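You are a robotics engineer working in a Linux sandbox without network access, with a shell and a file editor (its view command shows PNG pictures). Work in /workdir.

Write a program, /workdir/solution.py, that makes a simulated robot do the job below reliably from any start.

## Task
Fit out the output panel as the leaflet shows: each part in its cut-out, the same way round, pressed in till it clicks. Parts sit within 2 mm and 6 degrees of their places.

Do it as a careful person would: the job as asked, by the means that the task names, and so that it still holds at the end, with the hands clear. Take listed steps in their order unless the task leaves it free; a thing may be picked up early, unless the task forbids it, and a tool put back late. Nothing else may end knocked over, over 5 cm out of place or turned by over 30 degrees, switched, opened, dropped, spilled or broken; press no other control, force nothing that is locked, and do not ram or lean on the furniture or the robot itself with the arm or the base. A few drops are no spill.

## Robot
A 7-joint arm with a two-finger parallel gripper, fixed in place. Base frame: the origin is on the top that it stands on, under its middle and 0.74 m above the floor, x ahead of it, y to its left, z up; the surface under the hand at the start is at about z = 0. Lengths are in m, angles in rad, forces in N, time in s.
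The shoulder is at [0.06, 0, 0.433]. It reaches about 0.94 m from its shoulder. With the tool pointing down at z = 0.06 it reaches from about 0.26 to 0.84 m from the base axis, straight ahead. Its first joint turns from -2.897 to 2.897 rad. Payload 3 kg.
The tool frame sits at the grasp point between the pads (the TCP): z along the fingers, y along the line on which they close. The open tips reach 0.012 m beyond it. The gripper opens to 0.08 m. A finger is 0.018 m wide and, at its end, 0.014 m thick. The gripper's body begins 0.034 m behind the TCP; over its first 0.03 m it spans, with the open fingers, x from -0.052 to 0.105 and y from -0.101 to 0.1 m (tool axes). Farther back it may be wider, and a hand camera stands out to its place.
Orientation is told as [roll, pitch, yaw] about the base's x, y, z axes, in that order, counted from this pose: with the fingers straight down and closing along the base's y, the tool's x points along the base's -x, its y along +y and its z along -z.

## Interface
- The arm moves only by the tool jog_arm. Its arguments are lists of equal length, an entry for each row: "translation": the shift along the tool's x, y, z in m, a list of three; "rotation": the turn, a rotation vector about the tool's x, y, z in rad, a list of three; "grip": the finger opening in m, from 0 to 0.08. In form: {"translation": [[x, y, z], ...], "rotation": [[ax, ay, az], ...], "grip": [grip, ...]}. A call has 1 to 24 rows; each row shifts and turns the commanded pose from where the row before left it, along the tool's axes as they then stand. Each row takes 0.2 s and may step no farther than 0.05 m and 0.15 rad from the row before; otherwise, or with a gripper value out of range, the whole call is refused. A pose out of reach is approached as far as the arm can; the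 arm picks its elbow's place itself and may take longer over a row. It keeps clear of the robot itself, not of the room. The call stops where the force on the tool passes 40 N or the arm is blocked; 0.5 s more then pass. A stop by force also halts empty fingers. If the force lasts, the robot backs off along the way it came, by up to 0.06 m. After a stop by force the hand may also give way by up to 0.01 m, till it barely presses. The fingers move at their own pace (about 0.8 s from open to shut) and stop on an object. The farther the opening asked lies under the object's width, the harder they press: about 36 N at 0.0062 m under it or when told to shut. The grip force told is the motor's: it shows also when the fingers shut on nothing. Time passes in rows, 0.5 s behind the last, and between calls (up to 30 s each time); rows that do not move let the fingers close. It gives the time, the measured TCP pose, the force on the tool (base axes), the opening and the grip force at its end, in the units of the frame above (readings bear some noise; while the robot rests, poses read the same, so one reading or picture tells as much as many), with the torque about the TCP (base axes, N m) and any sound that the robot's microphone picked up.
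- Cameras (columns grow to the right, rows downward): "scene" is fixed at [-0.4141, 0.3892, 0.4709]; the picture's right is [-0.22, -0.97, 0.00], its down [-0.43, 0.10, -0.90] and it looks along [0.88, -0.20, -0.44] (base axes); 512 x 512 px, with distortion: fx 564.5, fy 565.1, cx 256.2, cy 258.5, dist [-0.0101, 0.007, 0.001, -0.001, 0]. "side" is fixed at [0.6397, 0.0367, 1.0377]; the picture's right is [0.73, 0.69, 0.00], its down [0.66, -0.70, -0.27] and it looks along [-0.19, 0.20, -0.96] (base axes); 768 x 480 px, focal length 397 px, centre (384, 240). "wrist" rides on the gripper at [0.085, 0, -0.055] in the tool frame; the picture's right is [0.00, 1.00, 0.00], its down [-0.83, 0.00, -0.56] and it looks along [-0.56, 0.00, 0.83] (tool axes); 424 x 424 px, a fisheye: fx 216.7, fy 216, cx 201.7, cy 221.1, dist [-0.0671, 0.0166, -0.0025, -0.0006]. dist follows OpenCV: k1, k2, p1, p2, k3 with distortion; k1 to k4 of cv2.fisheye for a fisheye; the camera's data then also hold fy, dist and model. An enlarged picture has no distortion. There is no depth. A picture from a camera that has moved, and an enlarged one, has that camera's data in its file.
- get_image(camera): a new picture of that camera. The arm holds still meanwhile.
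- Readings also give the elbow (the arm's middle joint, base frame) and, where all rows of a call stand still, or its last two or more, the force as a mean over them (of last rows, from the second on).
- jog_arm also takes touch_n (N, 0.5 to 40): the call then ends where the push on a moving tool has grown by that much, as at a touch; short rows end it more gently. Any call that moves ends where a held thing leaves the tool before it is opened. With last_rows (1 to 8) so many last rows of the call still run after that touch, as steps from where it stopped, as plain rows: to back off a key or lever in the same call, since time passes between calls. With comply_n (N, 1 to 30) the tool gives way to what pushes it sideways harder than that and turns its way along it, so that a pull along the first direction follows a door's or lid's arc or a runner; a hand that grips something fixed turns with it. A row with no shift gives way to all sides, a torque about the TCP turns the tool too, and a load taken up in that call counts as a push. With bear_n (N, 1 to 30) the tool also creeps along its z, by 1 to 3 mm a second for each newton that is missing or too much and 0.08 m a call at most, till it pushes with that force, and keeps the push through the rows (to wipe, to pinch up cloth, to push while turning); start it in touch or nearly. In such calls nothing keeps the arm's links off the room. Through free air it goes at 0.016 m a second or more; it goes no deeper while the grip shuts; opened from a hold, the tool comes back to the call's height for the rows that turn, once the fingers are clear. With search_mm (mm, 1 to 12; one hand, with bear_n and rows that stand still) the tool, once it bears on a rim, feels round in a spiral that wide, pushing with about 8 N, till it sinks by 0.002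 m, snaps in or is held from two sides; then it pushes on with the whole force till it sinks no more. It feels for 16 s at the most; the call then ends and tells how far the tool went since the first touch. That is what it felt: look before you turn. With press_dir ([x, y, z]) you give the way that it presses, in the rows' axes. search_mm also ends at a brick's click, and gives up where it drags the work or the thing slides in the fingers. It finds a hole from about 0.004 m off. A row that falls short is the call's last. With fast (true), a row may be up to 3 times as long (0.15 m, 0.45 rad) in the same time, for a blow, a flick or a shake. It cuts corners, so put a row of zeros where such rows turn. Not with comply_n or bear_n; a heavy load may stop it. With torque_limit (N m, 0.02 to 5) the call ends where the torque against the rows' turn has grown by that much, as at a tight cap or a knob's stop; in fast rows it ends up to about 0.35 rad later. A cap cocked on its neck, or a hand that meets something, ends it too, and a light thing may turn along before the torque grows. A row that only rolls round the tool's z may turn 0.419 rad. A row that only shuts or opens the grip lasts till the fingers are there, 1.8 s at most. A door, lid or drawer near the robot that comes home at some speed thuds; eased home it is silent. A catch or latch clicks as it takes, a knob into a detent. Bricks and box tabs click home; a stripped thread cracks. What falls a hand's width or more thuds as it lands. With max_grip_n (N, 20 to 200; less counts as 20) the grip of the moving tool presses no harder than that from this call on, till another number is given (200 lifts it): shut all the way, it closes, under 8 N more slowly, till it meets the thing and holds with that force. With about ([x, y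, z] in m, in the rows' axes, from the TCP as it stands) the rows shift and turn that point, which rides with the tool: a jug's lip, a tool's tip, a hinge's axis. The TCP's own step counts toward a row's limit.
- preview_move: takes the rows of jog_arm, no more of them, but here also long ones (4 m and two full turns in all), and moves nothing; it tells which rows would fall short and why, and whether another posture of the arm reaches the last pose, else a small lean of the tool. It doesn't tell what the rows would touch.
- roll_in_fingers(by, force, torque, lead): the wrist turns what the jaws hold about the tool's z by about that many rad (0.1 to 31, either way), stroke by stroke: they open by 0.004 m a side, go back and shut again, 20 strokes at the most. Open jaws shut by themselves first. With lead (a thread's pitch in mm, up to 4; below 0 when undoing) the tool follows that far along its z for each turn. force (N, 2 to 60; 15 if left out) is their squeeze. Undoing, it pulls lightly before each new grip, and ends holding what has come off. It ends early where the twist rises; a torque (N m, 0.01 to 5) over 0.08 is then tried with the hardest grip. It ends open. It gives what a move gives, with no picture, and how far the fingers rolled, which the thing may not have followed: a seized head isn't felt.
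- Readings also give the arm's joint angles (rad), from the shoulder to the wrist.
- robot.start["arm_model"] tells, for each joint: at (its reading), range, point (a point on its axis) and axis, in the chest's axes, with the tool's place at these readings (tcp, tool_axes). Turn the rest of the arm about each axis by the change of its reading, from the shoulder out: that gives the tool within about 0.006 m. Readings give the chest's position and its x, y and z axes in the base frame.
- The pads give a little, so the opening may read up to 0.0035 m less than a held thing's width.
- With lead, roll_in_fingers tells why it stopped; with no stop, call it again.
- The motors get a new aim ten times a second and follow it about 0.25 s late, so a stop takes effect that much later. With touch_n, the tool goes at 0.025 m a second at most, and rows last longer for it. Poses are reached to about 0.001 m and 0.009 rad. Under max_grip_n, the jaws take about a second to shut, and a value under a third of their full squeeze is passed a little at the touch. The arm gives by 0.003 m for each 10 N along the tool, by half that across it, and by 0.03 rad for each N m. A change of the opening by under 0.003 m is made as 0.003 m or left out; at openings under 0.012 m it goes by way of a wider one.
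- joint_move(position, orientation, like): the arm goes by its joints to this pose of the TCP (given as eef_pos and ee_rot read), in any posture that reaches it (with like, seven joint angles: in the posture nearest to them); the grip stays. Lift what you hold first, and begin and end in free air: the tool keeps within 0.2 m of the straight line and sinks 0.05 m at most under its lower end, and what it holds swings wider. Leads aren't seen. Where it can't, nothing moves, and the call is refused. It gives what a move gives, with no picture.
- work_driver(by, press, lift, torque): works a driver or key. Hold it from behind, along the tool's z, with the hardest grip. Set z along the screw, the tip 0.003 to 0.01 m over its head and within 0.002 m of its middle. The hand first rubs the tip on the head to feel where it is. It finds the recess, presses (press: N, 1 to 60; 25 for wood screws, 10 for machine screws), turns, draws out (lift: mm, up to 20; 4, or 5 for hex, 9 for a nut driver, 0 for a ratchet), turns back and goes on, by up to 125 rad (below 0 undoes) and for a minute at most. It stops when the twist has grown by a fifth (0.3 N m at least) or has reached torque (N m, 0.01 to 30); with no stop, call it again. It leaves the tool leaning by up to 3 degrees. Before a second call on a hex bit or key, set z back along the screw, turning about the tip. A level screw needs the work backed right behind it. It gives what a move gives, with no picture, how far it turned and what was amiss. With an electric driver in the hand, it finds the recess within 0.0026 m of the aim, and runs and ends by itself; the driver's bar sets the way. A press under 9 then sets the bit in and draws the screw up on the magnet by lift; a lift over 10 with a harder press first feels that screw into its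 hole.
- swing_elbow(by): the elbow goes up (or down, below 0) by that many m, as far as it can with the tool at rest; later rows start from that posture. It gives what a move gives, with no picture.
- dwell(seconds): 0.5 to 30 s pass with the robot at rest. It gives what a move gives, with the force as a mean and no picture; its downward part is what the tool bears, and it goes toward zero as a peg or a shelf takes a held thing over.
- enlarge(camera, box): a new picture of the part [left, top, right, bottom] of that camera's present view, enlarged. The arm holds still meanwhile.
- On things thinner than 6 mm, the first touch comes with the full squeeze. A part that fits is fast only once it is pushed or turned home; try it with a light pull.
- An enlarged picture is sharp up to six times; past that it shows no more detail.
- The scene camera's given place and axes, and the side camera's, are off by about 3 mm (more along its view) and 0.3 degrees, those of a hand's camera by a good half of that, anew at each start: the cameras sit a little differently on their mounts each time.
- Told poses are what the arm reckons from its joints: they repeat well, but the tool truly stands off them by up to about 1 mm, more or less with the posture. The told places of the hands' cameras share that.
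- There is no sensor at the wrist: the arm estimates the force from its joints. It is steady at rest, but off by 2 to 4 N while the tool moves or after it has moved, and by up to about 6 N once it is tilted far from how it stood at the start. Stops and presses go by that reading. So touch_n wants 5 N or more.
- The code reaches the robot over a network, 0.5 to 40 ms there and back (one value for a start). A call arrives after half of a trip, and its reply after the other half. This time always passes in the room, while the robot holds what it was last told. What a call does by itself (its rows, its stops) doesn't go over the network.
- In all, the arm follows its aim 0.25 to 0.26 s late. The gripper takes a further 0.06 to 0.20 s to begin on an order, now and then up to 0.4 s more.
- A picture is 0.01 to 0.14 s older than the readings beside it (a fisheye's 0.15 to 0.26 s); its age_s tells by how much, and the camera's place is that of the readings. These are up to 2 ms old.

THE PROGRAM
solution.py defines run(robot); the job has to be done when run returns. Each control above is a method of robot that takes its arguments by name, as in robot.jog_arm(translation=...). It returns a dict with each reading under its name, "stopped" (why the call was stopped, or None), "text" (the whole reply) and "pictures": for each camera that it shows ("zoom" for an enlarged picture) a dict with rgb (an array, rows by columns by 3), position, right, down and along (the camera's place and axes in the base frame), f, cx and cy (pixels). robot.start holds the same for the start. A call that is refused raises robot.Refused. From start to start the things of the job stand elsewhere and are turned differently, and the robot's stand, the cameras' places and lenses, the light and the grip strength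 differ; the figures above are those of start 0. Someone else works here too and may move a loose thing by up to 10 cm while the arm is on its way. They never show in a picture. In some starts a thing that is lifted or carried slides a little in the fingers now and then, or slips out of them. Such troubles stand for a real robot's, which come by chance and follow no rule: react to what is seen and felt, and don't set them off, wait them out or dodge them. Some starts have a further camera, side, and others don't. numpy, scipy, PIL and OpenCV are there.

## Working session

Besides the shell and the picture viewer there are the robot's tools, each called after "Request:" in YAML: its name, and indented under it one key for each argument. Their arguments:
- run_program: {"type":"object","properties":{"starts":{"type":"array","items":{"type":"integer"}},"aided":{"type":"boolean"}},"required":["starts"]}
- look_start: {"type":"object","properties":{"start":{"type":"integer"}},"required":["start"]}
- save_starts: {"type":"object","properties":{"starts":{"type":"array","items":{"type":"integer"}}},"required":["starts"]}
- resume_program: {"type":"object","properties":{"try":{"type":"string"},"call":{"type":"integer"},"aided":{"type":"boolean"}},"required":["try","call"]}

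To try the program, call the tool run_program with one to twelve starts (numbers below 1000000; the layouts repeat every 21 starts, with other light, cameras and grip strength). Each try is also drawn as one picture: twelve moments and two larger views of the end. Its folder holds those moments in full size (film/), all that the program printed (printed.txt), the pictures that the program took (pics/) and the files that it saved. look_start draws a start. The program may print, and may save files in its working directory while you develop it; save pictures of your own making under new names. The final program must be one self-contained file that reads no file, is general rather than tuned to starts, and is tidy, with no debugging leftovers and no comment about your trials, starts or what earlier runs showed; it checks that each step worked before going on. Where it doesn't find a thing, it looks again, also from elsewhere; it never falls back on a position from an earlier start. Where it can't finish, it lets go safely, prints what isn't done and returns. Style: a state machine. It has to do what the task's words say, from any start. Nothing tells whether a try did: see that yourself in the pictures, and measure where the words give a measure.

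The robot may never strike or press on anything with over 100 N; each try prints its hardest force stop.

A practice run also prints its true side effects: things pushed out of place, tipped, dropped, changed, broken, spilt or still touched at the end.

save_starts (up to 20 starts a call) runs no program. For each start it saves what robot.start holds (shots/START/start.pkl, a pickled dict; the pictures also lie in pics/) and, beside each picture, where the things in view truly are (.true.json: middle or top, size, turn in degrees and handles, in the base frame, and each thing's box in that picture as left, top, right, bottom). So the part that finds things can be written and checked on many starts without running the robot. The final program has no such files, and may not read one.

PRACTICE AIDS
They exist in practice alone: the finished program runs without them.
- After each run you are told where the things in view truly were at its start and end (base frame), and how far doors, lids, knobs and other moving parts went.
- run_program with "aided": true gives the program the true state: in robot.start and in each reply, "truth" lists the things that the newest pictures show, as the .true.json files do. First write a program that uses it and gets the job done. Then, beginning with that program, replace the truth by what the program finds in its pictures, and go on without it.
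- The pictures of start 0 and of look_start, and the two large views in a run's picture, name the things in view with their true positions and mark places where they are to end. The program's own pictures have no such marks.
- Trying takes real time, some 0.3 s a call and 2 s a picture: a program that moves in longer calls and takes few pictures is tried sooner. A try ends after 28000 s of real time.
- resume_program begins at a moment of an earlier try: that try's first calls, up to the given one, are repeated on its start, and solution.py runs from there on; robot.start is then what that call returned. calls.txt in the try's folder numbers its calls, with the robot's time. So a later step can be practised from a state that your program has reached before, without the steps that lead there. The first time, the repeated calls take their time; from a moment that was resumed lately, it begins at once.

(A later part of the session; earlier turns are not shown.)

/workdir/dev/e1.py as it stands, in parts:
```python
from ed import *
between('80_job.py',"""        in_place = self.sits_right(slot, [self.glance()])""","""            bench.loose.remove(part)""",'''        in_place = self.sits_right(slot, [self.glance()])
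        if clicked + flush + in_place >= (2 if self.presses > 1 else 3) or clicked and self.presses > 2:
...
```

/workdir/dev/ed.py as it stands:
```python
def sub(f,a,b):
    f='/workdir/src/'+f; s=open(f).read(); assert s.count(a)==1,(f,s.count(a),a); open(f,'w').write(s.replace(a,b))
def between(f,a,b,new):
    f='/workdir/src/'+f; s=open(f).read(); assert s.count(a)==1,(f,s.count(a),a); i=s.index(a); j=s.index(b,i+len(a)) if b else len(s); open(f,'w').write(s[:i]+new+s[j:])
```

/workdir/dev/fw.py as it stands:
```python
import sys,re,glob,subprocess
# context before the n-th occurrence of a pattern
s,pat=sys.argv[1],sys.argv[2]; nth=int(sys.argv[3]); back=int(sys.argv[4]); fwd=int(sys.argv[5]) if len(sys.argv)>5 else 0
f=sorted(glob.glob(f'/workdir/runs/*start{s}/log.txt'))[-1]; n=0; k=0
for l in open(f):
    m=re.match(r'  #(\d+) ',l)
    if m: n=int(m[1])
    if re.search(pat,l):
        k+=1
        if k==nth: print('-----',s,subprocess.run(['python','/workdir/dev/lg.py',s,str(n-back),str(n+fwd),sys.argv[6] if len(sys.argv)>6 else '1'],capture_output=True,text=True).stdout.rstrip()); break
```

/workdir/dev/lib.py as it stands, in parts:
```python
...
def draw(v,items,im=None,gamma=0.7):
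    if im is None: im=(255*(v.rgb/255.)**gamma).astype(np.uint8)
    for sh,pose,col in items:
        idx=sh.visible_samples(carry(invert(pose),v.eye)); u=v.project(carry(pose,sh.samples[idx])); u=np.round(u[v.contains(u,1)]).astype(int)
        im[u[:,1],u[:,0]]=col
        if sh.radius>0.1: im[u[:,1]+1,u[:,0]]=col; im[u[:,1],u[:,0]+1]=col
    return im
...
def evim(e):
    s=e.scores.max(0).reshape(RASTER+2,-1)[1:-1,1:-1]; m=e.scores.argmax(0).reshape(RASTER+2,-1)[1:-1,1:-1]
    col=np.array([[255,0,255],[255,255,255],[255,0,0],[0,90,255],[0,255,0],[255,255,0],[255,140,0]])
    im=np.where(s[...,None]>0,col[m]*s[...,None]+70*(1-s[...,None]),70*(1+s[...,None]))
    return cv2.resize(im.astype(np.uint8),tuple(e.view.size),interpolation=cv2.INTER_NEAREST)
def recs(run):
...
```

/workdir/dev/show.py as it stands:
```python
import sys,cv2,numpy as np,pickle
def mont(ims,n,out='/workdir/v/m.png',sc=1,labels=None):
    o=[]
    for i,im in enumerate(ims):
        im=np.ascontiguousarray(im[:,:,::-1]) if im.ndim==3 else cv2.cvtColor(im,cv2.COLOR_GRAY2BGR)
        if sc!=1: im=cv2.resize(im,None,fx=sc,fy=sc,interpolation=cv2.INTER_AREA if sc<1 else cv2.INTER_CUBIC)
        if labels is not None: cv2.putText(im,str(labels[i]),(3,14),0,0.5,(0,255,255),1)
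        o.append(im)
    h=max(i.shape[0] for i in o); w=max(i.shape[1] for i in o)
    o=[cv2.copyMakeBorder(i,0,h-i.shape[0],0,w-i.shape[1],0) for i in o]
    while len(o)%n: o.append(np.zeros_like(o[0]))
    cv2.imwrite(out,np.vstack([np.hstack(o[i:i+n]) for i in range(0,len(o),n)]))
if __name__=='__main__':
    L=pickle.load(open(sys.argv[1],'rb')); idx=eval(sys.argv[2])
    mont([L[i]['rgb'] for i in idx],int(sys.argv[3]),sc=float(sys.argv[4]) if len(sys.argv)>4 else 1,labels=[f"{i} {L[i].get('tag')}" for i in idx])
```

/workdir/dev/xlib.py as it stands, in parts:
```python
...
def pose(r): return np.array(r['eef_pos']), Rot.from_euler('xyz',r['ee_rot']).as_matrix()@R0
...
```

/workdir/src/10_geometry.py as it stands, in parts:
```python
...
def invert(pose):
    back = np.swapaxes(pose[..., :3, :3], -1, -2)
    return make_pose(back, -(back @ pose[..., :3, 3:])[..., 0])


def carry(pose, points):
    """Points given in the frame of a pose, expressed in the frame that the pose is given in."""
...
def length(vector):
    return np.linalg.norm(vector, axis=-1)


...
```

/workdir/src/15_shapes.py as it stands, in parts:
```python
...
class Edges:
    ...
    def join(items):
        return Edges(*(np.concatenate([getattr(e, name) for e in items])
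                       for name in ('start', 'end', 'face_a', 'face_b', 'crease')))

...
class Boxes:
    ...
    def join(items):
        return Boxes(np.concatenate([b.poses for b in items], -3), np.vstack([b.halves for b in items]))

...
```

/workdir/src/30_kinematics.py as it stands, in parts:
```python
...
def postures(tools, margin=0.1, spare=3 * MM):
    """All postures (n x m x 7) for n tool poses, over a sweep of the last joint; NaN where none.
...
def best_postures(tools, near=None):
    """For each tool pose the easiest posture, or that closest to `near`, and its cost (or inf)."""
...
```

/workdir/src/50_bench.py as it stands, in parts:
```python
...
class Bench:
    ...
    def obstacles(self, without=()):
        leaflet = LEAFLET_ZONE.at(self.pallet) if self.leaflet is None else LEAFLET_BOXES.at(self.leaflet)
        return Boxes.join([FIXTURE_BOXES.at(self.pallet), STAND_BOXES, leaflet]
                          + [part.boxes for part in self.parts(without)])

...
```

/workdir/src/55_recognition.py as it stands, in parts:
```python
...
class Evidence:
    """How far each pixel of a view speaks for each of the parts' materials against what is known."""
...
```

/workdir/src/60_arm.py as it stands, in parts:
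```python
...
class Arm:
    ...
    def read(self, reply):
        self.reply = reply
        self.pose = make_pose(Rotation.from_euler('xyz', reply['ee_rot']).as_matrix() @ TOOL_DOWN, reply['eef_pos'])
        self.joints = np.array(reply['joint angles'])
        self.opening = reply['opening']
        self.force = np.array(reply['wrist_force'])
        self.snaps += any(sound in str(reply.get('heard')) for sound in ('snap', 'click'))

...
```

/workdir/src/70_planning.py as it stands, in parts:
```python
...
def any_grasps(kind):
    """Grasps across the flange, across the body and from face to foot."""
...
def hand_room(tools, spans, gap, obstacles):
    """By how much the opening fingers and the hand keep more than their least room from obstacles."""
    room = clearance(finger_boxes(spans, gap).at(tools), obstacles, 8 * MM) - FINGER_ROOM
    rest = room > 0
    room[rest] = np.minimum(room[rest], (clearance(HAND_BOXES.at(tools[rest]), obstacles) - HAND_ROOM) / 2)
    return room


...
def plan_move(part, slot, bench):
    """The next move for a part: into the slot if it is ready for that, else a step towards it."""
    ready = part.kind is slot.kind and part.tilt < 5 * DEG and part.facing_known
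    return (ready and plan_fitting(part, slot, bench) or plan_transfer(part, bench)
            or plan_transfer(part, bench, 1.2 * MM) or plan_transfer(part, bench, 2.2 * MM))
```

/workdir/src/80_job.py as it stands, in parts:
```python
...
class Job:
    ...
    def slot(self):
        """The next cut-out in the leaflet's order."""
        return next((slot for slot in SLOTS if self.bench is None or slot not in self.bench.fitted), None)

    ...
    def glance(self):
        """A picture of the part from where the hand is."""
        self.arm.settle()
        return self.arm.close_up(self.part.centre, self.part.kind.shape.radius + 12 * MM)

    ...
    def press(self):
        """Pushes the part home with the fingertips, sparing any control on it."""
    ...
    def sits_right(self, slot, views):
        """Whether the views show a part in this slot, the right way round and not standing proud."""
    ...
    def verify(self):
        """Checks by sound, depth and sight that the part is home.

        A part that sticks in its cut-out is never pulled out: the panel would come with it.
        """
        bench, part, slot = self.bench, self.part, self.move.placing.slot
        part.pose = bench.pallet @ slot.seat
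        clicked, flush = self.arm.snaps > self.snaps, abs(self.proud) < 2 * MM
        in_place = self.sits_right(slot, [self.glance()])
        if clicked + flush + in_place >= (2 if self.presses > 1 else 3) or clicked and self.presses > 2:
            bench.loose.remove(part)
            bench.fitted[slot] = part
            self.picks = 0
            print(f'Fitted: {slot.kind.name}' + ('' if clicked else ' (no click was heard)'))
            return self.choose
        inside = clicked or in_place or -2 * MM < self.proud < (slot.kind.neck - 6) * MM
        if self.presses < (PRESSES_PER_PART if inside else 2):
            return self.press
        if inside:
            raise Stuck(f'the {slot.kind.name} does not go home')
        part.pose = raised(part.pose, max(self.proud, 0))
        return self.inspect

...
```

View /workdir/v/m.png

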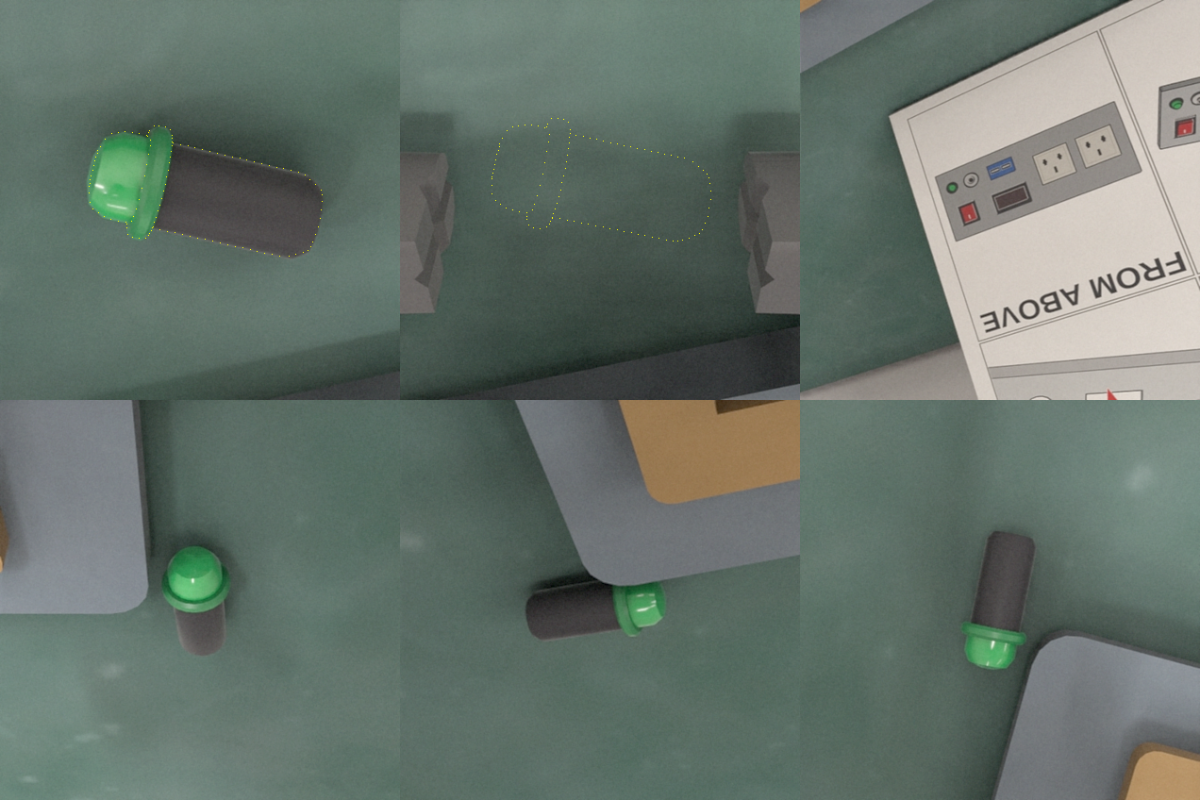

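```bash
cd /workdir/dev && export OMP_NUM_THREADS=1 OPENBLAS_NUM_THREADS=1 && cat p7.py | head -40; cat > p8.py <<'EOF'
import lib
from lib import *
r=[r for r in recs(85) if r['tag']=='plan'][-1]
b,part=r['bench'],r['part']
print(length(part.centre-SHOULDER), carry(invert(b.pallet),part.centre))
for spare in (3,1,0):
  lib.postures.__defaults__=(0.1,spare*MM)
  g=any_grasps(part.kind); tools=part.pose@g.poses
  ok=np.concatenate([np.isfinite(best_postures(tools[i:i+500])[1]) for i in range(0,len(tools),500)])
  ob=b.obstacles(without=[part])
  room=hand_room(tools[ok],g.spans[ok],2*MM,ob)
  print(spare,len(tools),ok.sum(),np.sort(room)[-5:]/MM)
  t=time.time(); m=plan_move(part,SLOTS[5],b); print(m and m.cost,time.time()-t)
EOF
python p8.py
```

```text
from lib import *
R=pickle.load(open('poses.pkl','rb')); rng=np.random.default_rng(int(sys.argv[2]))
def settle(kind,goal):
    up=goal[2,:3]
    if up[2]>0.9: return make_pose(about_z(np.arctan2(goal[1,0],goal[0,0])),goal[:3,3]*[1,1,0]+Z*carry(goal,kind.shape.corners)[:,2].min())
    return goal
def random_pose(part,b):
    k=part.kind
    while True:
        u=rng.random()
        if u<0.25: up=Z
        elif u<0.4 and k in(OUTLET,METER,MODULE): up=-Z
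        else:
            a=rng.integers(4)*np.pi/2; i=int(round(a/(np.pi/2)))%2; d=(np.resize(k.flange,2)[i]-np.resize(k.body,2)[i])/2; t=np.arctan2(d,k.neck-3)
            up=np.array([np.cos(a)*np.cos(t),np.sin(a)*np.cos(t),np.sin(t)])
        P=make_pose(about_z(rng.random()*6.28))@standing(k,up[None])[0]
        a=rng.random()*6.28; xy=carry(invert(b.pallet),part.centre)+rng.uniform(.03,.1)*np.array([np.cos(a),np.sin(a),0]); xy[2]=0
        pts=carry(shift(xy)@P,k.shape.corners); h=ground_height(np.vstack([pts,xy]))
        if np.ptp(h)>0 or h[0]>.03: continue
        P=b.pallet@shift(xy+h[0]*Z)@P
        ob=Boxes.join([STAND_BOXES,LEAFLET_BOXES.at(b.leaflet)]+[p.boxes for p in b.parts([part])])
        if clearance(k.boxes.at(P[None]),ob)[0]<5*MM or length(P[:2,3])>0.9: continue
        return P
bad=[]; n=0
for s in eval(sys.argv[1]):
    D=data(s); b=Bench(D['pallet']); b.leaflet=D['leaflet']; b.loose=[Part(BYNAME[t['name']],p,True) for (t,V),p in zip(D['parts'],R[s])]
    b.loose.sort(key=lambda p:KINDS.index(p.kind)); out=[]; t0=time.time()
    for part,slot in zip(list(b.loose),SLOTS):
        part.pose=random_pose(part,b); n+=1
        txt=f'{part.kind.name.split()[-1][:3]}{part.tilt/DEG:.0f}'
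        for step in range(5):
            m=plan_move(part,slot,b)
            if m and m.placing.slot: break
            if not m:
                print(s,txt,'step',step,'NONE at',(carry(invert(b.pallet),part.centre)/MM).round(),'base',part.centre.round(2),'r',length((part.centre-SHOULDER)[:2]).round(2),flush=True)
                bad.append((s,part.kind.name,part.pose,[(p.kind.name,p.pose) for p in b.loose if p is not part],len(b.fitted))); break
            part.pose=settle(part.kind,m.placing.goal)
        else: print(s,txt,'LOOP')
        b.loose.remove(part); b.fitted[slot]=Part(slot.kind,b.pallet@slot.seat)
print(len(bad),'of',n); pickle.dump(bad,open(f'bad{sys.argv[2]}.pkl','wb'))
0.9509947227952739 [0.343 0.132 0.007]
3 21768 69 [-12.36  -12.36  -11.87  -11.356 -11.356]
None 2.94024395942688
1 21768 71 [-12.047 -12.047 -11.87  -11.356 -11.356]
None 2.995677947998047
0 21768 71 [-12.047 -12.047 -11.87  -11.356 -11.356]
None 2.9745025634765625
```

```bash
cd /workdir && cat > dev/pr.py <<'EOF'
import re,glob,sys,collections
import numpy as np
T=collections.defaultdict(list)
for f in sorted(sum((glob.glob(f'/workdir/runs/{p}*/log.txt') for p in sys.argv[1:]),[])):
    L=open(f).read()
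    for m in re.finditer(r'== press[^\n]*? (\w+)\([^\n]*\n(.*?)== verify(.*?)sits_right [\w ]+ (True|False)',L,re.S):
        C=re.findall(r"#\d+ jog_arm.*?\} (\[.*?\]) F=(\[.*?\])(.*)",m[2])
        P=np.array([eval(c[0]) for c in C])*1e3; F=np.array([eval(c[1]) for c in C]); sn=[i for i,c in enumerate(C) if 'snap' in c[2]]
        proud=P[-2,2]-(P[-1,2]-45); L_=F[3:-1]-F[3]
        pre=L_[:sn[0]-3,2].max() if sn and sn[0]>3 else 0 if sn else L_[:,2].max()
        T[m[1]].append(f"{f.split('start')[1].split('/')[0]}:{pre:.0f}{'' if sn else 'X'}/{L_[-1,2]:.0f} p{proud:.1f} s{np.abs(L_[:,:2]).max():.0f} d{np.abs(P[3:-1,:2]-P[3,:2]).max():.1f}"+('' if m[4]=='True' else ' BAD')+(' STOP' if 'stopped' in m[2] else ''))
for k,v in T.items(): print(k,' | '.join(v),'\n')
EOF
python dev/pr.py 022
```

```text
outlet 83:4/16 p0.2 s4 d1.0 | 83:32X/32 p0.2 s4 d0.8 | 83:30X/30 p0.1 s5 d0.2 | 83:14/16 p1.9 s4 d1.6 | 83:32X/32 p2.0 s4 d0.3 | 83:34X/34 p1.1 s5 d0.6 | 84:15/16 p1.7 s3 d0.8 | 84:30X/30 p0.9 s3 d0.2 | 84:30X/30 p1.1 s4 d0.5 | 84:18/20 p0.9 s2 d1.6 | 84:31X/31 p2.0 s4 d0.7 | 84:34X/34 p1.3 s6 d1.2 | 85:10/16 p0.2 s3 d1.1 | 85:30X/30 p0.7 s4 d0.1 | 85:32X/32 p0.6 s6 d0.3 | 85:18/20 p0.2 s4 d1.0 | 85:31X/31 p0.9 s4 d0.1 | 85:33X/33 p0.9 s6 d0.2 | 86:3/17 p1.3 s4 d1.0 | 86:31X/31 p1.2 s4 d0.5 | 86:32X/32 p0.8 s6 d0.4 | 86:2/17 p1.3 s3 d1.0 | 86:31X/31 p1.2 s4 d0.6 | 86:32X/32 p1.0 s4 d0.3 | 87:13/19 p2.0 s2 d1.0 | 87:31X/31 p3.2 s5 d0.4 | 87:31X/31 p2.8 s3 d0.1 | 87:15/16 p1.2 s2 d1.4 | 87:31X/31 p0.5 s4 d0.5 | 87:31X/31 p0.3 s5 d0.6 | 88:4/16 p-0.6 s4 d0.7 | 88:33X/33 p0.0 s4 d0.5 | 88:32X/32 p-0.8 s5 d0.9 | 88:11/16 p0.2 s2 d1.0 | 88:31X/31 p0.1 s3 d0.6 | 88:30X/30 p0.6 s5 d0.7 | 89:2/16 p1.7 s2 d1.1 | 89:31X/31 p1.5 s5 d0.6 | 89:31X/31 p1.5 s4 d0.4 | 89:16/16 p0.8 s2 d1.0 |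 89:33X/33 p1.9 s5 d0.4 | 89:33X/33 p1.1 s6 d0.2 | 90:16/18 p1.4 s4 d1.1 | 90:32X/32 p2.0 s6 d0.4 | 90:34X/34 p2.6 s6 d0.1 | 90:11/16 p0.7 s3 d1.1 | 90:32X/32 p-0.1 s3 d0.2 | 90:31X/31 p-0.0 s6 d0.6 | 91:0/19 p1.5 s5 d0.9 | 91:30X/30 p0.9 s4 d1.2 | 91:30X/30 p1.2 s6 d0.5 | 91:16/15 p1.2 s2 d0.7 | 91:32X/32 p1.4 s4 d0.9 | 91:32X/32 p1.0 s5 d1.2 | 92:14/16 p-0.1 s4 d1.2 | 92:32X/32 p-0.7 s4 d0.8 | 92:33X/33 p-0.2 s5 d0.4 | 92:16/16 p0.5 s3 d1.0 | 92:31X/31 p0.4 s4 d0.3 | 92:33X/33 p1.0 s6 d0.9 | 93:1/0 p1.7 s2 d1.2 STOP | 93:32X/32 p1.3 s4 d1.2 | 93:30X/30 p1.0 s6 d0.3 | 93:14/20 p0.7 s4 d1.0 | 93:32X/32 p0.8 s4 d0.2 | 93:32X/32 p0.9 s7 d0.3 | 94:19/20 p0.4 s3 d0.7 | 94:32X/32 p0.6 s5 d1.3 | 94:32X/32 p1.4 s6 d0.1 | 94:17/18 p0.4 s3 d0.7 | 94:30X/30 p-0.6 s5 d0.5 | 94:33X/33 p0.0 s4 d0.4 

meter 83:13/17 p1.9 s2 d1.1 | 83:32X/32 p1.6 s4 d0.2 | 83:30X/30 p1.8 s5 d0.6 | 84:20/22 p0.6 s3 d1.4 | 84:30X/30 p0.9 s4 d1.0 | 84:33X/33 p-0.0 s5 d1.1 | 85:15/16 p1.6 s2 d0.7 | 85:35X/35 p1.2 s5 d1.3 | 85:32X/32 p0.3 s5 d0.9 | 86:16/17 p2.3 s3 d1.1 | 86:31X/31 p2.2 s4 d0.6 | 86:31X/31 p2.1 s6 d0.9 | 87:15/16 p2.4 s2 d1.1 | 87:31X/31 p2.6 s4 d0.3 | 87:31X/31 p2.8 s6 d0.8 | 88:16/17 p1.2 s4 d0.6 | 88:32X/32 p1.4 s5 d0.3 | 88:30X/30 p1.0 s5 d0.4 | 89:16/17 p1.6 s3 d0.9 | 89:32X/32 p1.7 s4 d0.4 | 89:30X/30 p1.4 s6 d0.6 | 90:17/18 p1.3 s3 d0.5 | 90:32X/32 p1.1 s5 d0.8 | 90:31X/31 p1.4 s5 d0.3 | 91:15/19 p2.0 s3 d1.0 | 91:33X/33 p3.0 s4 d0.9 | 91:34X/34 p2.3 s7 d0.9 | 92:19/21 p1.7 s3 d1.0 | 92:30X/30 p1.5 s5 d0.3 | 92:30X/30 p1.2 s6 d0.2 | 93:13/16 p1.8 s3 d0.8 | 93:31X/31 p3.1 s4 d0.5 | 93:33X/33 p2.8 s6 d0.4 | 94:12/16 p1.3 s4 d1.2 | 94:33X/33 p0.8 s3 d0.6 | 94:32X/32 p1.2 s5 d0.4 

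module 83:13/16 p0.2 s3 d1.0 | 83:31X/31 p-0.3 s3 d0.2 | 83:32X/32 p0.8 s5 d0.4 | 84:14/16 p0.5 s3 d0.9 | 84:31X/31 p0.9 s4 d0.8 | 84:33X/33 p0.6 s3 d0.9 | 85:18/16 p0.2 s3 d0.9 | 85:32X/32 p-0.9 s4 d0.2 | 85:30X/30 p-0.9 s5 d0.5 | 86:10/17 p0.6 s3 d1.0 | 86:31X/31 p0.4 s4 d0.3 | 86:33X/33 p0.7 s6 d0.4 | 87:15/16 p1.5 s4 d1.4 | 87:31X/31 p0.4 s4 d0.4 | 87:34X/34 p0.1 s5 d1.3 | 88:16/16 p0.4 s2 d0.6 | 88:31X/31 p-0.6 s4 d0.4 | 88:31X/31 p1.0 s4 d0.4 | 89:13/17 p0.7 s2 d0.8 | 89:32X/32 p0.8 s4 d0.2 | 89:31X/31 p1.9 s6 d1.0 | 90:10/15 p0.6 s3 d1.1 | 90:32X/32 p0.5 s4 d0.7 | 90:32X/32 p0.3 s5 d0.6 | 91:19/16 p-0.3 s3 d1.1 | 91:31X/31 p-0.9 s5 d0.5 | 91:35X/35 p-0.6 s5 d0.3 | 92:15/16 p0.3 s2 d0.9 | 92:32X/32 p0.0 s4 d0.3 | 92:30X/30 p-0.1 s4 d0.9 | 93:12/16 p0.3 s5 d1.5 | 93:31X/31 p-0.4 s5 d1.3 | 93:32X/32 p-0.9 s6 d1.3 | 94:18/19 p-0.2 s4 d0.6 | 94:32X/32 p-0.9 s4 d0.3 | 94:32X/32 p-0.8 s5 d0.5 

switch 83:16/17 p0.6 s3 d0.8 | 83:33X/33 p0.6 s5 d0.2 | 83:34X/34 p0.6 s5 d0.8 | 84:18/16 p0.3 s3 d0.6 | 84:32X/32 p0.3 s4 d0.5 | 84:32X/32 p0.4 s8 d1.2 | 85:16/17 p0.3 s2 d0.8 | 85:32X/32 p-0.5 s5 d0.3 | 85:30X/30 p0.2 s4 d1.1 | 86:14/16 p0.8 s3 d0.7 | 86:30X/30 p0.6 s5 d0.7 | 86:37X/37 p-0.2 s9 d0.4 | 87:16/17 p1.0 s2 d0.4 | 87:33X/33 p0.3 s4 d0.3 | 87:32X/32 p0.5 s6 d1.1 | 88:19/16 p-1.0 s4 d0.5 | 88:33X/33 p0.1 s6 d0.5 | 88:33X/33 p-0.5 s6 d0.1 | 89:16/17 p0.4 s4 d0.9 | 89:32X/32 p0.7 s5 d0.4 | 89:31X/31 p0.7 s8 d0.4 | 90:14/16 p0.2 s3 d1.3 | 90:30X/30 p0.6 s4 d0.6 | 90:34X/34 p0.7 s6 d1.1 | 91:16/15 p0.9 s4 d0.6 | 91:32X/32 p1.1 s8 d0.8 | 91:33X/33 p2.1 s8 d0.2 | 92:15/16 p0.5 s2 d0.9 | 92:33X/33 p0.6 s4 d0.6 | 92:34X/34 p0.3 s7 d1.1 | 93:17/15 p-0.2 s3 d0.6 | 93:32X/32 p0.4 s7 d0.3 | 93:31X/31 p-0.4 s5 d0.5 | 94:14/16 p-1.3 s3 d0.8 | 94:32X/32 p-1.0 s7 d0.9 | 94:31X/31 p-0.9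 s6 d1.1 

lamp 83:20/18 p0.3 s5 d1.9 | 83:34X/34 p0.0 s6 d0.3 | 83:35X/35 p0.1 s8 d0.3 | 84:10/17 p0.3 s3 d1.0 | 84:31X/31 p-0.3 s4 d0.8 | 84:33X/33 p-1.7 s4 d1.3 | 86:18/17 p1.7 s3 d1.8 | 86:32X/32 p1.2 s3 d0.8 | 86:35X/35 p1.5 s7 d0.4 | 87:21/16 p1.4 s4 d1.5 | 87:32X/32 p0.5 s4 d1.0 | 87:32X/32 p0.7 s6 d0.7 | 88:10/16 p0.3 s2 d1.2 | 88:31X/31 p0.1 s5 d0.5 | 88:31X/31 p-0.9 s6 d0.5 | 89:10/17 p1.6 s3 d1.8 | 89:33X/33 p0.8 s4 d0.3 | 89:31X/31 p1.4 s5 d0.9 | 90:13/15 p0.7 s3 d1.2 | 90:31X/31 p0.6 s4 d0.3 | 90:31X/31 p1.1 s5 d0.6 | 91:8/16 p1.6 s3 d1.1 | 91:30X/30 p0.7 s4 d0.7 | 91:31X/31 p1.4 s4 d1.0 | 92:15/17 p0.2 s3 d1.3 | 92:31X/31 p-1.1 s4 d0.3 | 92:32X/32 p-0.6 s4 d1.1 | 93:10/15 p0.8 s2 d0.7 | 93:30X/30 p0.9 s5 d0.6 | 93:30X/30 p1.4 s5 d0.9 | 94:12/15 p0.4 s4 d1.4 | 94:32X/32 p-0.5 s5 d0.6 | 94:33X/33 p0.4 s7 d0.8 

breaker 83:19/16 p0.8 s4 d0.6 | 83:31X/31 p0.8 s4 d0.4 | 83:32X/32 p1.9 s7 d0.1 | 84:10/17 p1.2 s3 d0.7 | 84:31X/31 p1.0 s5 d0.3 | 84:35X/35 p-0.1 s6 d0.4 | 86:16/15 p1.7 s4 d1.0 | 86:31X/31 p1.2 s5 d0.2 | 86:34X/34 p0.4 s6 d0.8 | 87:12/16 p2.0 s3 d0.9 | 87:34X/34 p2.0 s5 d0.2 | 87:30X/30 p1.6 s7 d1.1 | 88:14/16 p-0.1 s4 d0.5 | 88:31X/31 p0.4 s5 d0.3 | 88:32X/32 p-0.5 s7 d0.7 | 89:18/17 p0.7 s3 d0.6 | 89:33X/33 p1.9 s5 d0.1 | 89:32X/32 p1.0 s6 d0.4 | 90:14/16 p0.5 s3 d1.1 | 90:30X/30 p0.7 s5 d0.3 | 90:31X/31 p1.3 s4 d0.4 | 91:11/17 p1.2 s3 d0.8 | 91:31X/31 p0.9 s3 d0.3 | 91:31X/31 p2.1 s5 d0.5 | 92:15/18 p0.8 s2 d0.8 | 92:30X/30 p0.9 s4 d0.9 | 92:34X/34 p0.5 s6 d0.3 | 93:12/17 p0.5 s2 d0.4 | 93:32X/32 p1.5 s5 d0.1 | 93:30X/30 p1.1 s6 d0.3 | 94:15/16 p-0.8 s3 d1.0 | 94:33X/33 p-1.1 s5 d0.9 | 94:30X/30 p-1.3 s4 d1.4 
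```

```bash
cd /workdir && python dev/fw.py 93 "stopped.*40" 1 9 2 2 | cut -c1-200; python dev/fw.py 91 '== withdraw' 1 8 40 1 | cut -c1-200;  python dev/fw.py 89 'LOSE' 3 25 60 1 | cut -c1-200
```

```text
----- 93 
   #100 jog  F=[0.3, -0.1, -0.1] op=0.0   [0.4155, 0.1879, 0.0859]  True err=[-0.04 0.29 -0.1 -0.15 -0.06 0.21]
   #101 jog T8 F=[0.5, -0.2, -0.7] op=0.0   [0.4154, 0.1881, 0.0792]  True err=[-0.14 0.49 0.44 -0.15 -0.06 0.21]
   #102 jog  F=[0.8, 0.0, -1.0] op=0.0   [0.4156, 0.1882, 0.0775]  True err=[ 0.06 0.59 0.24 -0.15 -0.06 0.21]
   #103 jog  F=[1.2, -0.9, -0.3] op=0.0   [0.4155, 0.1883, 0.0752]  True err=[-0.02 0.87 -0.06 -0.15 -0.06 0.21]
   #104 jog  F=[1.0, -0.2, -0.8] op=0.0   [0.4157, 0.1873, 0.0732]  True err=[ 0.16 0.08 -0.06 -0.15 -0.06 0.21]
   #105 jog  F=[0.1, 0.2, -1.6] op=0.0   [0.4156, 0.1881, 0.0712]  True err=[ 0.11 0.79 -0.06 -0.15 -0.06 0.21]
   #106 jog  F=[-0.3, 0.9, -1.1] op=0.0   [0.4157, 0.187, 0.0693]  True err=[ 0.23 -0.16 0.04 -0.15 -0.06 0.21]
   #107 jog  F=[0.2, 1.5, -0.6] op=0.0   [0.4155, 0.1882, 0.0672]  True err=[ 0.07 0.86 -0.06 -0.15 -0.06 0.21]
   #108 jog  F=[0.6, 0.5, -0.7] op=0.0   [0.4156, 0.1873, 0.066]  True err=[ 0.16 0.14 0.74 -0.15 -0.06 0.21]
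   #109 jog  F=[0.7, 0.2, -0.7] op=0.0009 stopped in row 1: the force on the tool passed its limit at 40 N (the  HEARD snap [0.4153, 0.1871, 0.0648]  False err=[-0.12 -0.16 1.54 -0.15 0.06 0.21]
   #110 jog  F=[2.8, 0.4, 0.5] op=0.0   [0.4155, 0.1868, 0.1081]  True err=[ 0.2 -0.3 -0.45 0.11 -0.11 0. ]
== verify #110 outlet(-89.6,-2.2,65.3 t1)
----- 91 
     part n=1 free=110000 d=[ 0.39 -0.18 0.45 -0. -0. -0. ] sup=0.89 still_there True 465/625
     part n=1 free=110000 d=[-0.02 0.1 -0.03 -0. -0. -0. ] sup=0.92
     part n=2 free=111000 d=[-0. 0.06 -0.02 -0. -0. -0. ] sup=0.90 still_there True 518/625
   #839 jog  F=[4.9, -6.2, 2.5] op=0.0165  
== withdraw #839 breaker(112.0,-83.4,23.6 t84)
== inspect #841 breaker(112.0,-83.4,23.6 t84)
     found 3 views ['breaker(112.7,-77.0,23.3 t85)'] left [] 0.6s
     move T85 w=22 open=68 at=[ 0.  6. 36.] tw=45 tilt 40->45 lean 0 to [  30. -165.    0.] cost 21.0+1.2 lane=[0. 0. 1.]
     part n=1 free=110000 d=[-0.47 0.06 0.39 -0. 0. -0. ] sup=0.88 still_there True 250/555
     part n=1 free=110000 d=[ 0.92 -0.15 -0.76 0. 0. -0. ] sup=0.83
     part n=2 free=111000 d=[ 0.14 -0.1 -0.36 0. 0. -0. ] sup=0.86 still_there True 373/565
   #859 jog  F=[9.8, -11.4, 7.1] op=0.0154  
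== withdraw #859 breaker(112.5,-76.8,23.5 t85)
== inspect #861 breaker(112.5,-76.8,23.5 t85)
     found 3 views ['breaker(117.0,-82.8,22.8 t84)'] left [] 0.2s
     move T84 w=39 open=54 at=[-9.  7. 20.] tw=16 tilt 17->18 lean 84 to [  67. -253.    8.] cost 17.5+23.7 lane=[-0. -0.  1.]
     part n=1 free=110000 d=[-0.68 -0.2 0.21 0. -0. -0. ] sup=0.91 still_there True 525/649
     part n=1 free=110000 d=[-0.29 0. 0.09 0. -0. -0. ] sup=0.85
     part n=2 free=111000 d=[ 0.32 0.06 -0.55 0. -0. -0. ] sup=0.91 still_there True 519/628
   #879 jog  F=[0.5, -4.2, -0.2] op=0.0387
----- 89 
     phand [ 0.5 0.11 -0. -0.22 1.51 0.01] sup=0.86
== set_down #845 breaker(29.5,-234.3,70.4 t86)
   #847 jog T5 F=[-0.5, 0.5, -2.0] op=0.038 TOUCH r10   False err=[0.08 0.45 0.94 0.06 0.09 0.2 ]
== inspect #849 breaker(30.4,-234.7,8.3 t86)
     found 3 views ['breaker(29.0,-234.1,9.3 t84)'] left [] 0.2s
     move T84 w=22 open=34 at=[ 1.  6. 34.] tw=7 tilt 29->55 lean 0 to [  30. -165.   -0.] cost 3.7+1.5 lane=[0. 0. 1.]
     part n=1 free=110000 d=[-0.62 -0.1 0.34 -0. -0. -0. ] sup=0.62 still_there True -54/484
     part n=1 free=110000 d=[-3.21 -0.3 1.79 -0. 0. -0. ] sup=0.75
     part n=2 free=111000 d=[ 0.43 -0.03 -0.89 -0. -0. -0. ] sup=0.70 still_there True 270/395
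   #867 jog  F=[0.3, -0.8, 0.3] op=0.0207  
   #868 jog T15 F=[1.6, -0.7, -0.6] op=0.0049 stopped in row 9: the held thing left the tool; the commanded pose is    False err=[ -0.14 0.68 -19.85 -0.05 -0.06 0.07]
== carry_over #868 breaker(29.1,-234.2,9.9 t84)
     LOSE
== search #868 breaker(29.1,-234.2,9.9 t84)
     found 12 views ['breaker(28.2,-250.5,9.3 t83)'] left [] 1.4s
== inspect #886 breaker(28.2,-250.5,9.3 t83)
     found 3 views ['breaker(28.5,-250.1,9.5 t84)'] left [] 0.2s
     move T84 w=22 open=34 at=[-3.  5. 34.] tw=5 tilt 29->55 lean 0 to [  30. -165.   -0.] cost 3.6+1.5 lane=[0. 0. 1.]
     part n=1 free=110000 d=[-1.02 0.2 0.57 -0. -0. -0. ] sup=0.67 still_there True -77/515
     part n=1 free=110000 d=[-1.14 -0.03 0.64 -0. 0. -0. ] sup=0.66
     part n=2 free=111000 d=[ 0.44 -0.04 -0.88 -0. -0. -0. ] sup=0.74 still_there True 264/395
   #904 jog  F=[1.1, -0.8, 0.8] op=0.0207  
   #905 jog T15 F=[0.6, -0.2, -0.6] op=0.0061 stopped in row 13: the held thing left the tool; the commanded pose is   False err=[-0.88 0.46 -0.6 0.09 -0.07 0.15]
== carry_over #906 breaker(28.4,-249.8,10.0 t84)
     LOSE
== search #906 breaker(28.4,-249.8,10.0 t84)
     found 12 views ['breaker(26.7,-269.7,9.4 t84)'] left [] 1.3s
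== inspect #924 breaker(26.7,-269.7,9.4 t84)
```

```bash
cd /workdir/dev && python - <<'EOF'
from ed import *
sub('80_job.py',"""        clicked, flush = self.arm.snaps > self.snaps, abs(self.proud) < 2 * MM
        in_place = self.sits_right(slot, [self.glance()])
        if clicked + flush + in_place >= (2 if self.presses > 1 else 3) or clicked and self.presses > 2:
""","""        clicked, flush = self.arm.snaps > self.snaps, -2.5 * MM < self.proud < 3.5 * MM
        in_place = self.sits_right(slot, [self.glance()])
        signs = np.count_nonzero([clicked, flush, in_place])
        if (clicked or signs == 2) and signs + self.presses > 3:
""")
sub('80_job.py',"inside = clicked or in_place or -2 * MM < self.proud < (slot.kind.neck - 6) * MM","inside = signs > 0 or 0 < self.proud < (slot.kind.neck - 6) * MM")
EOF
python - <<'EOF'
from lib import *
ims=[]
for r in recs(89):
    if r['tag']=='still_there' and 855<r['n']<903:
        v=r['views'][-1]; p=r['part']
        ims.append(cv2.resize(draw(v,[(p.kind.shape,p.pose,(255,255,0))]),(300,300)))
        ims.append(cv2.resize(evim(Evidence(v,r['bench'],[p])),(300,300)))
mont(ims,4)
EOF
```

```text
(no output)
```

View /workdir/v/m.png

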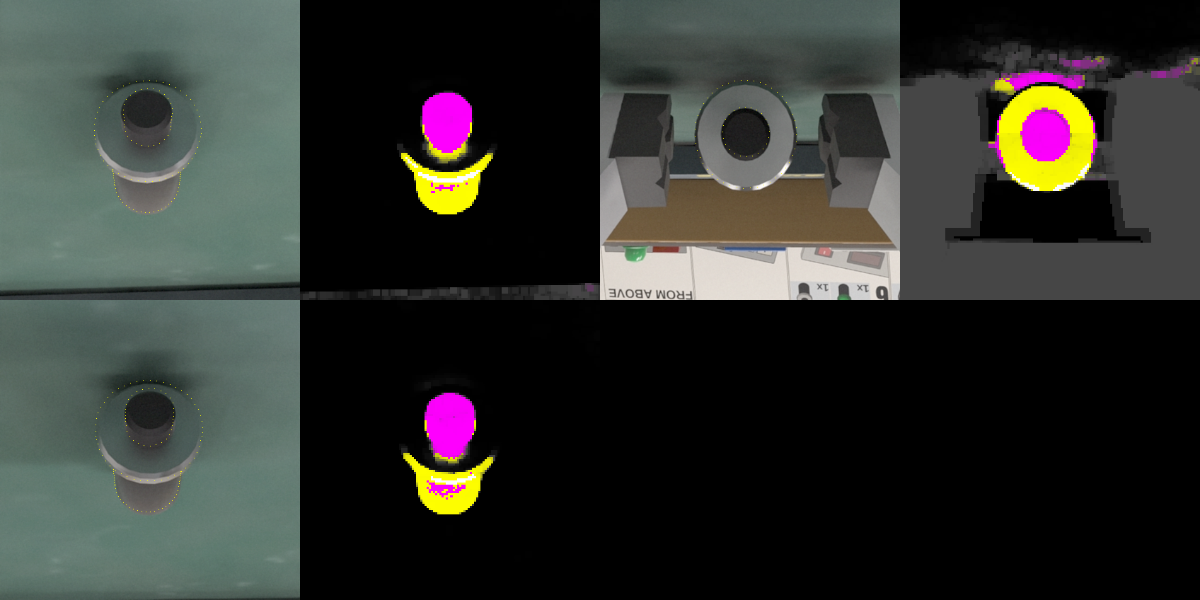

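```bash
cd /workdir && cat > dev/su.py <<'EOF'
import re,glob,sys,collections
C=collections.Counter()
for f in sorted(sum((glob.glob(f'/workdir/runs/{p}*/log.txt') for p in sys.argv[1:]),[])):
    L=open(f).read()
    ms=list(re.finditer(r'== reach real=\d+ #(\d+) (\w+)\((.*?)\)\n     move (\w)(\d+) (.*?lean (\d+) to.*)',L))
    for a,b in zip(ms,ms[1:]):
        mid=L[a.end():b.start()]
        if a[4]=='T' and int(a[7])<20 and '== set_down' in mid:
            C[a[2]]+=1
            if b[4]=='T' and b[2]==a[2] and 'LOSE' not in mid:
                C[a[2]+' again']+=1; print(f.split('/')[-2],a[1],a[2],re.sub(r'\s+',' ',a[6])[:100],'->',b[5])
print(C)
EOF
python dev/su.py 018 022
```

```text
022_start93 626 lamp w=17 open=48 at=[ 0. 7. 31.] tw=30 tilt 31->55 lean 0 to [ 0. -165. 0.] cost 16.0+1.5 lane=[0. 0. 1. -> 85
Counter({'module': 24, 'lamp': 24, 'breaker': 22, 'outlet': 18, 'switch': 17, 'meter': 10, 'lamp again': 1})
```

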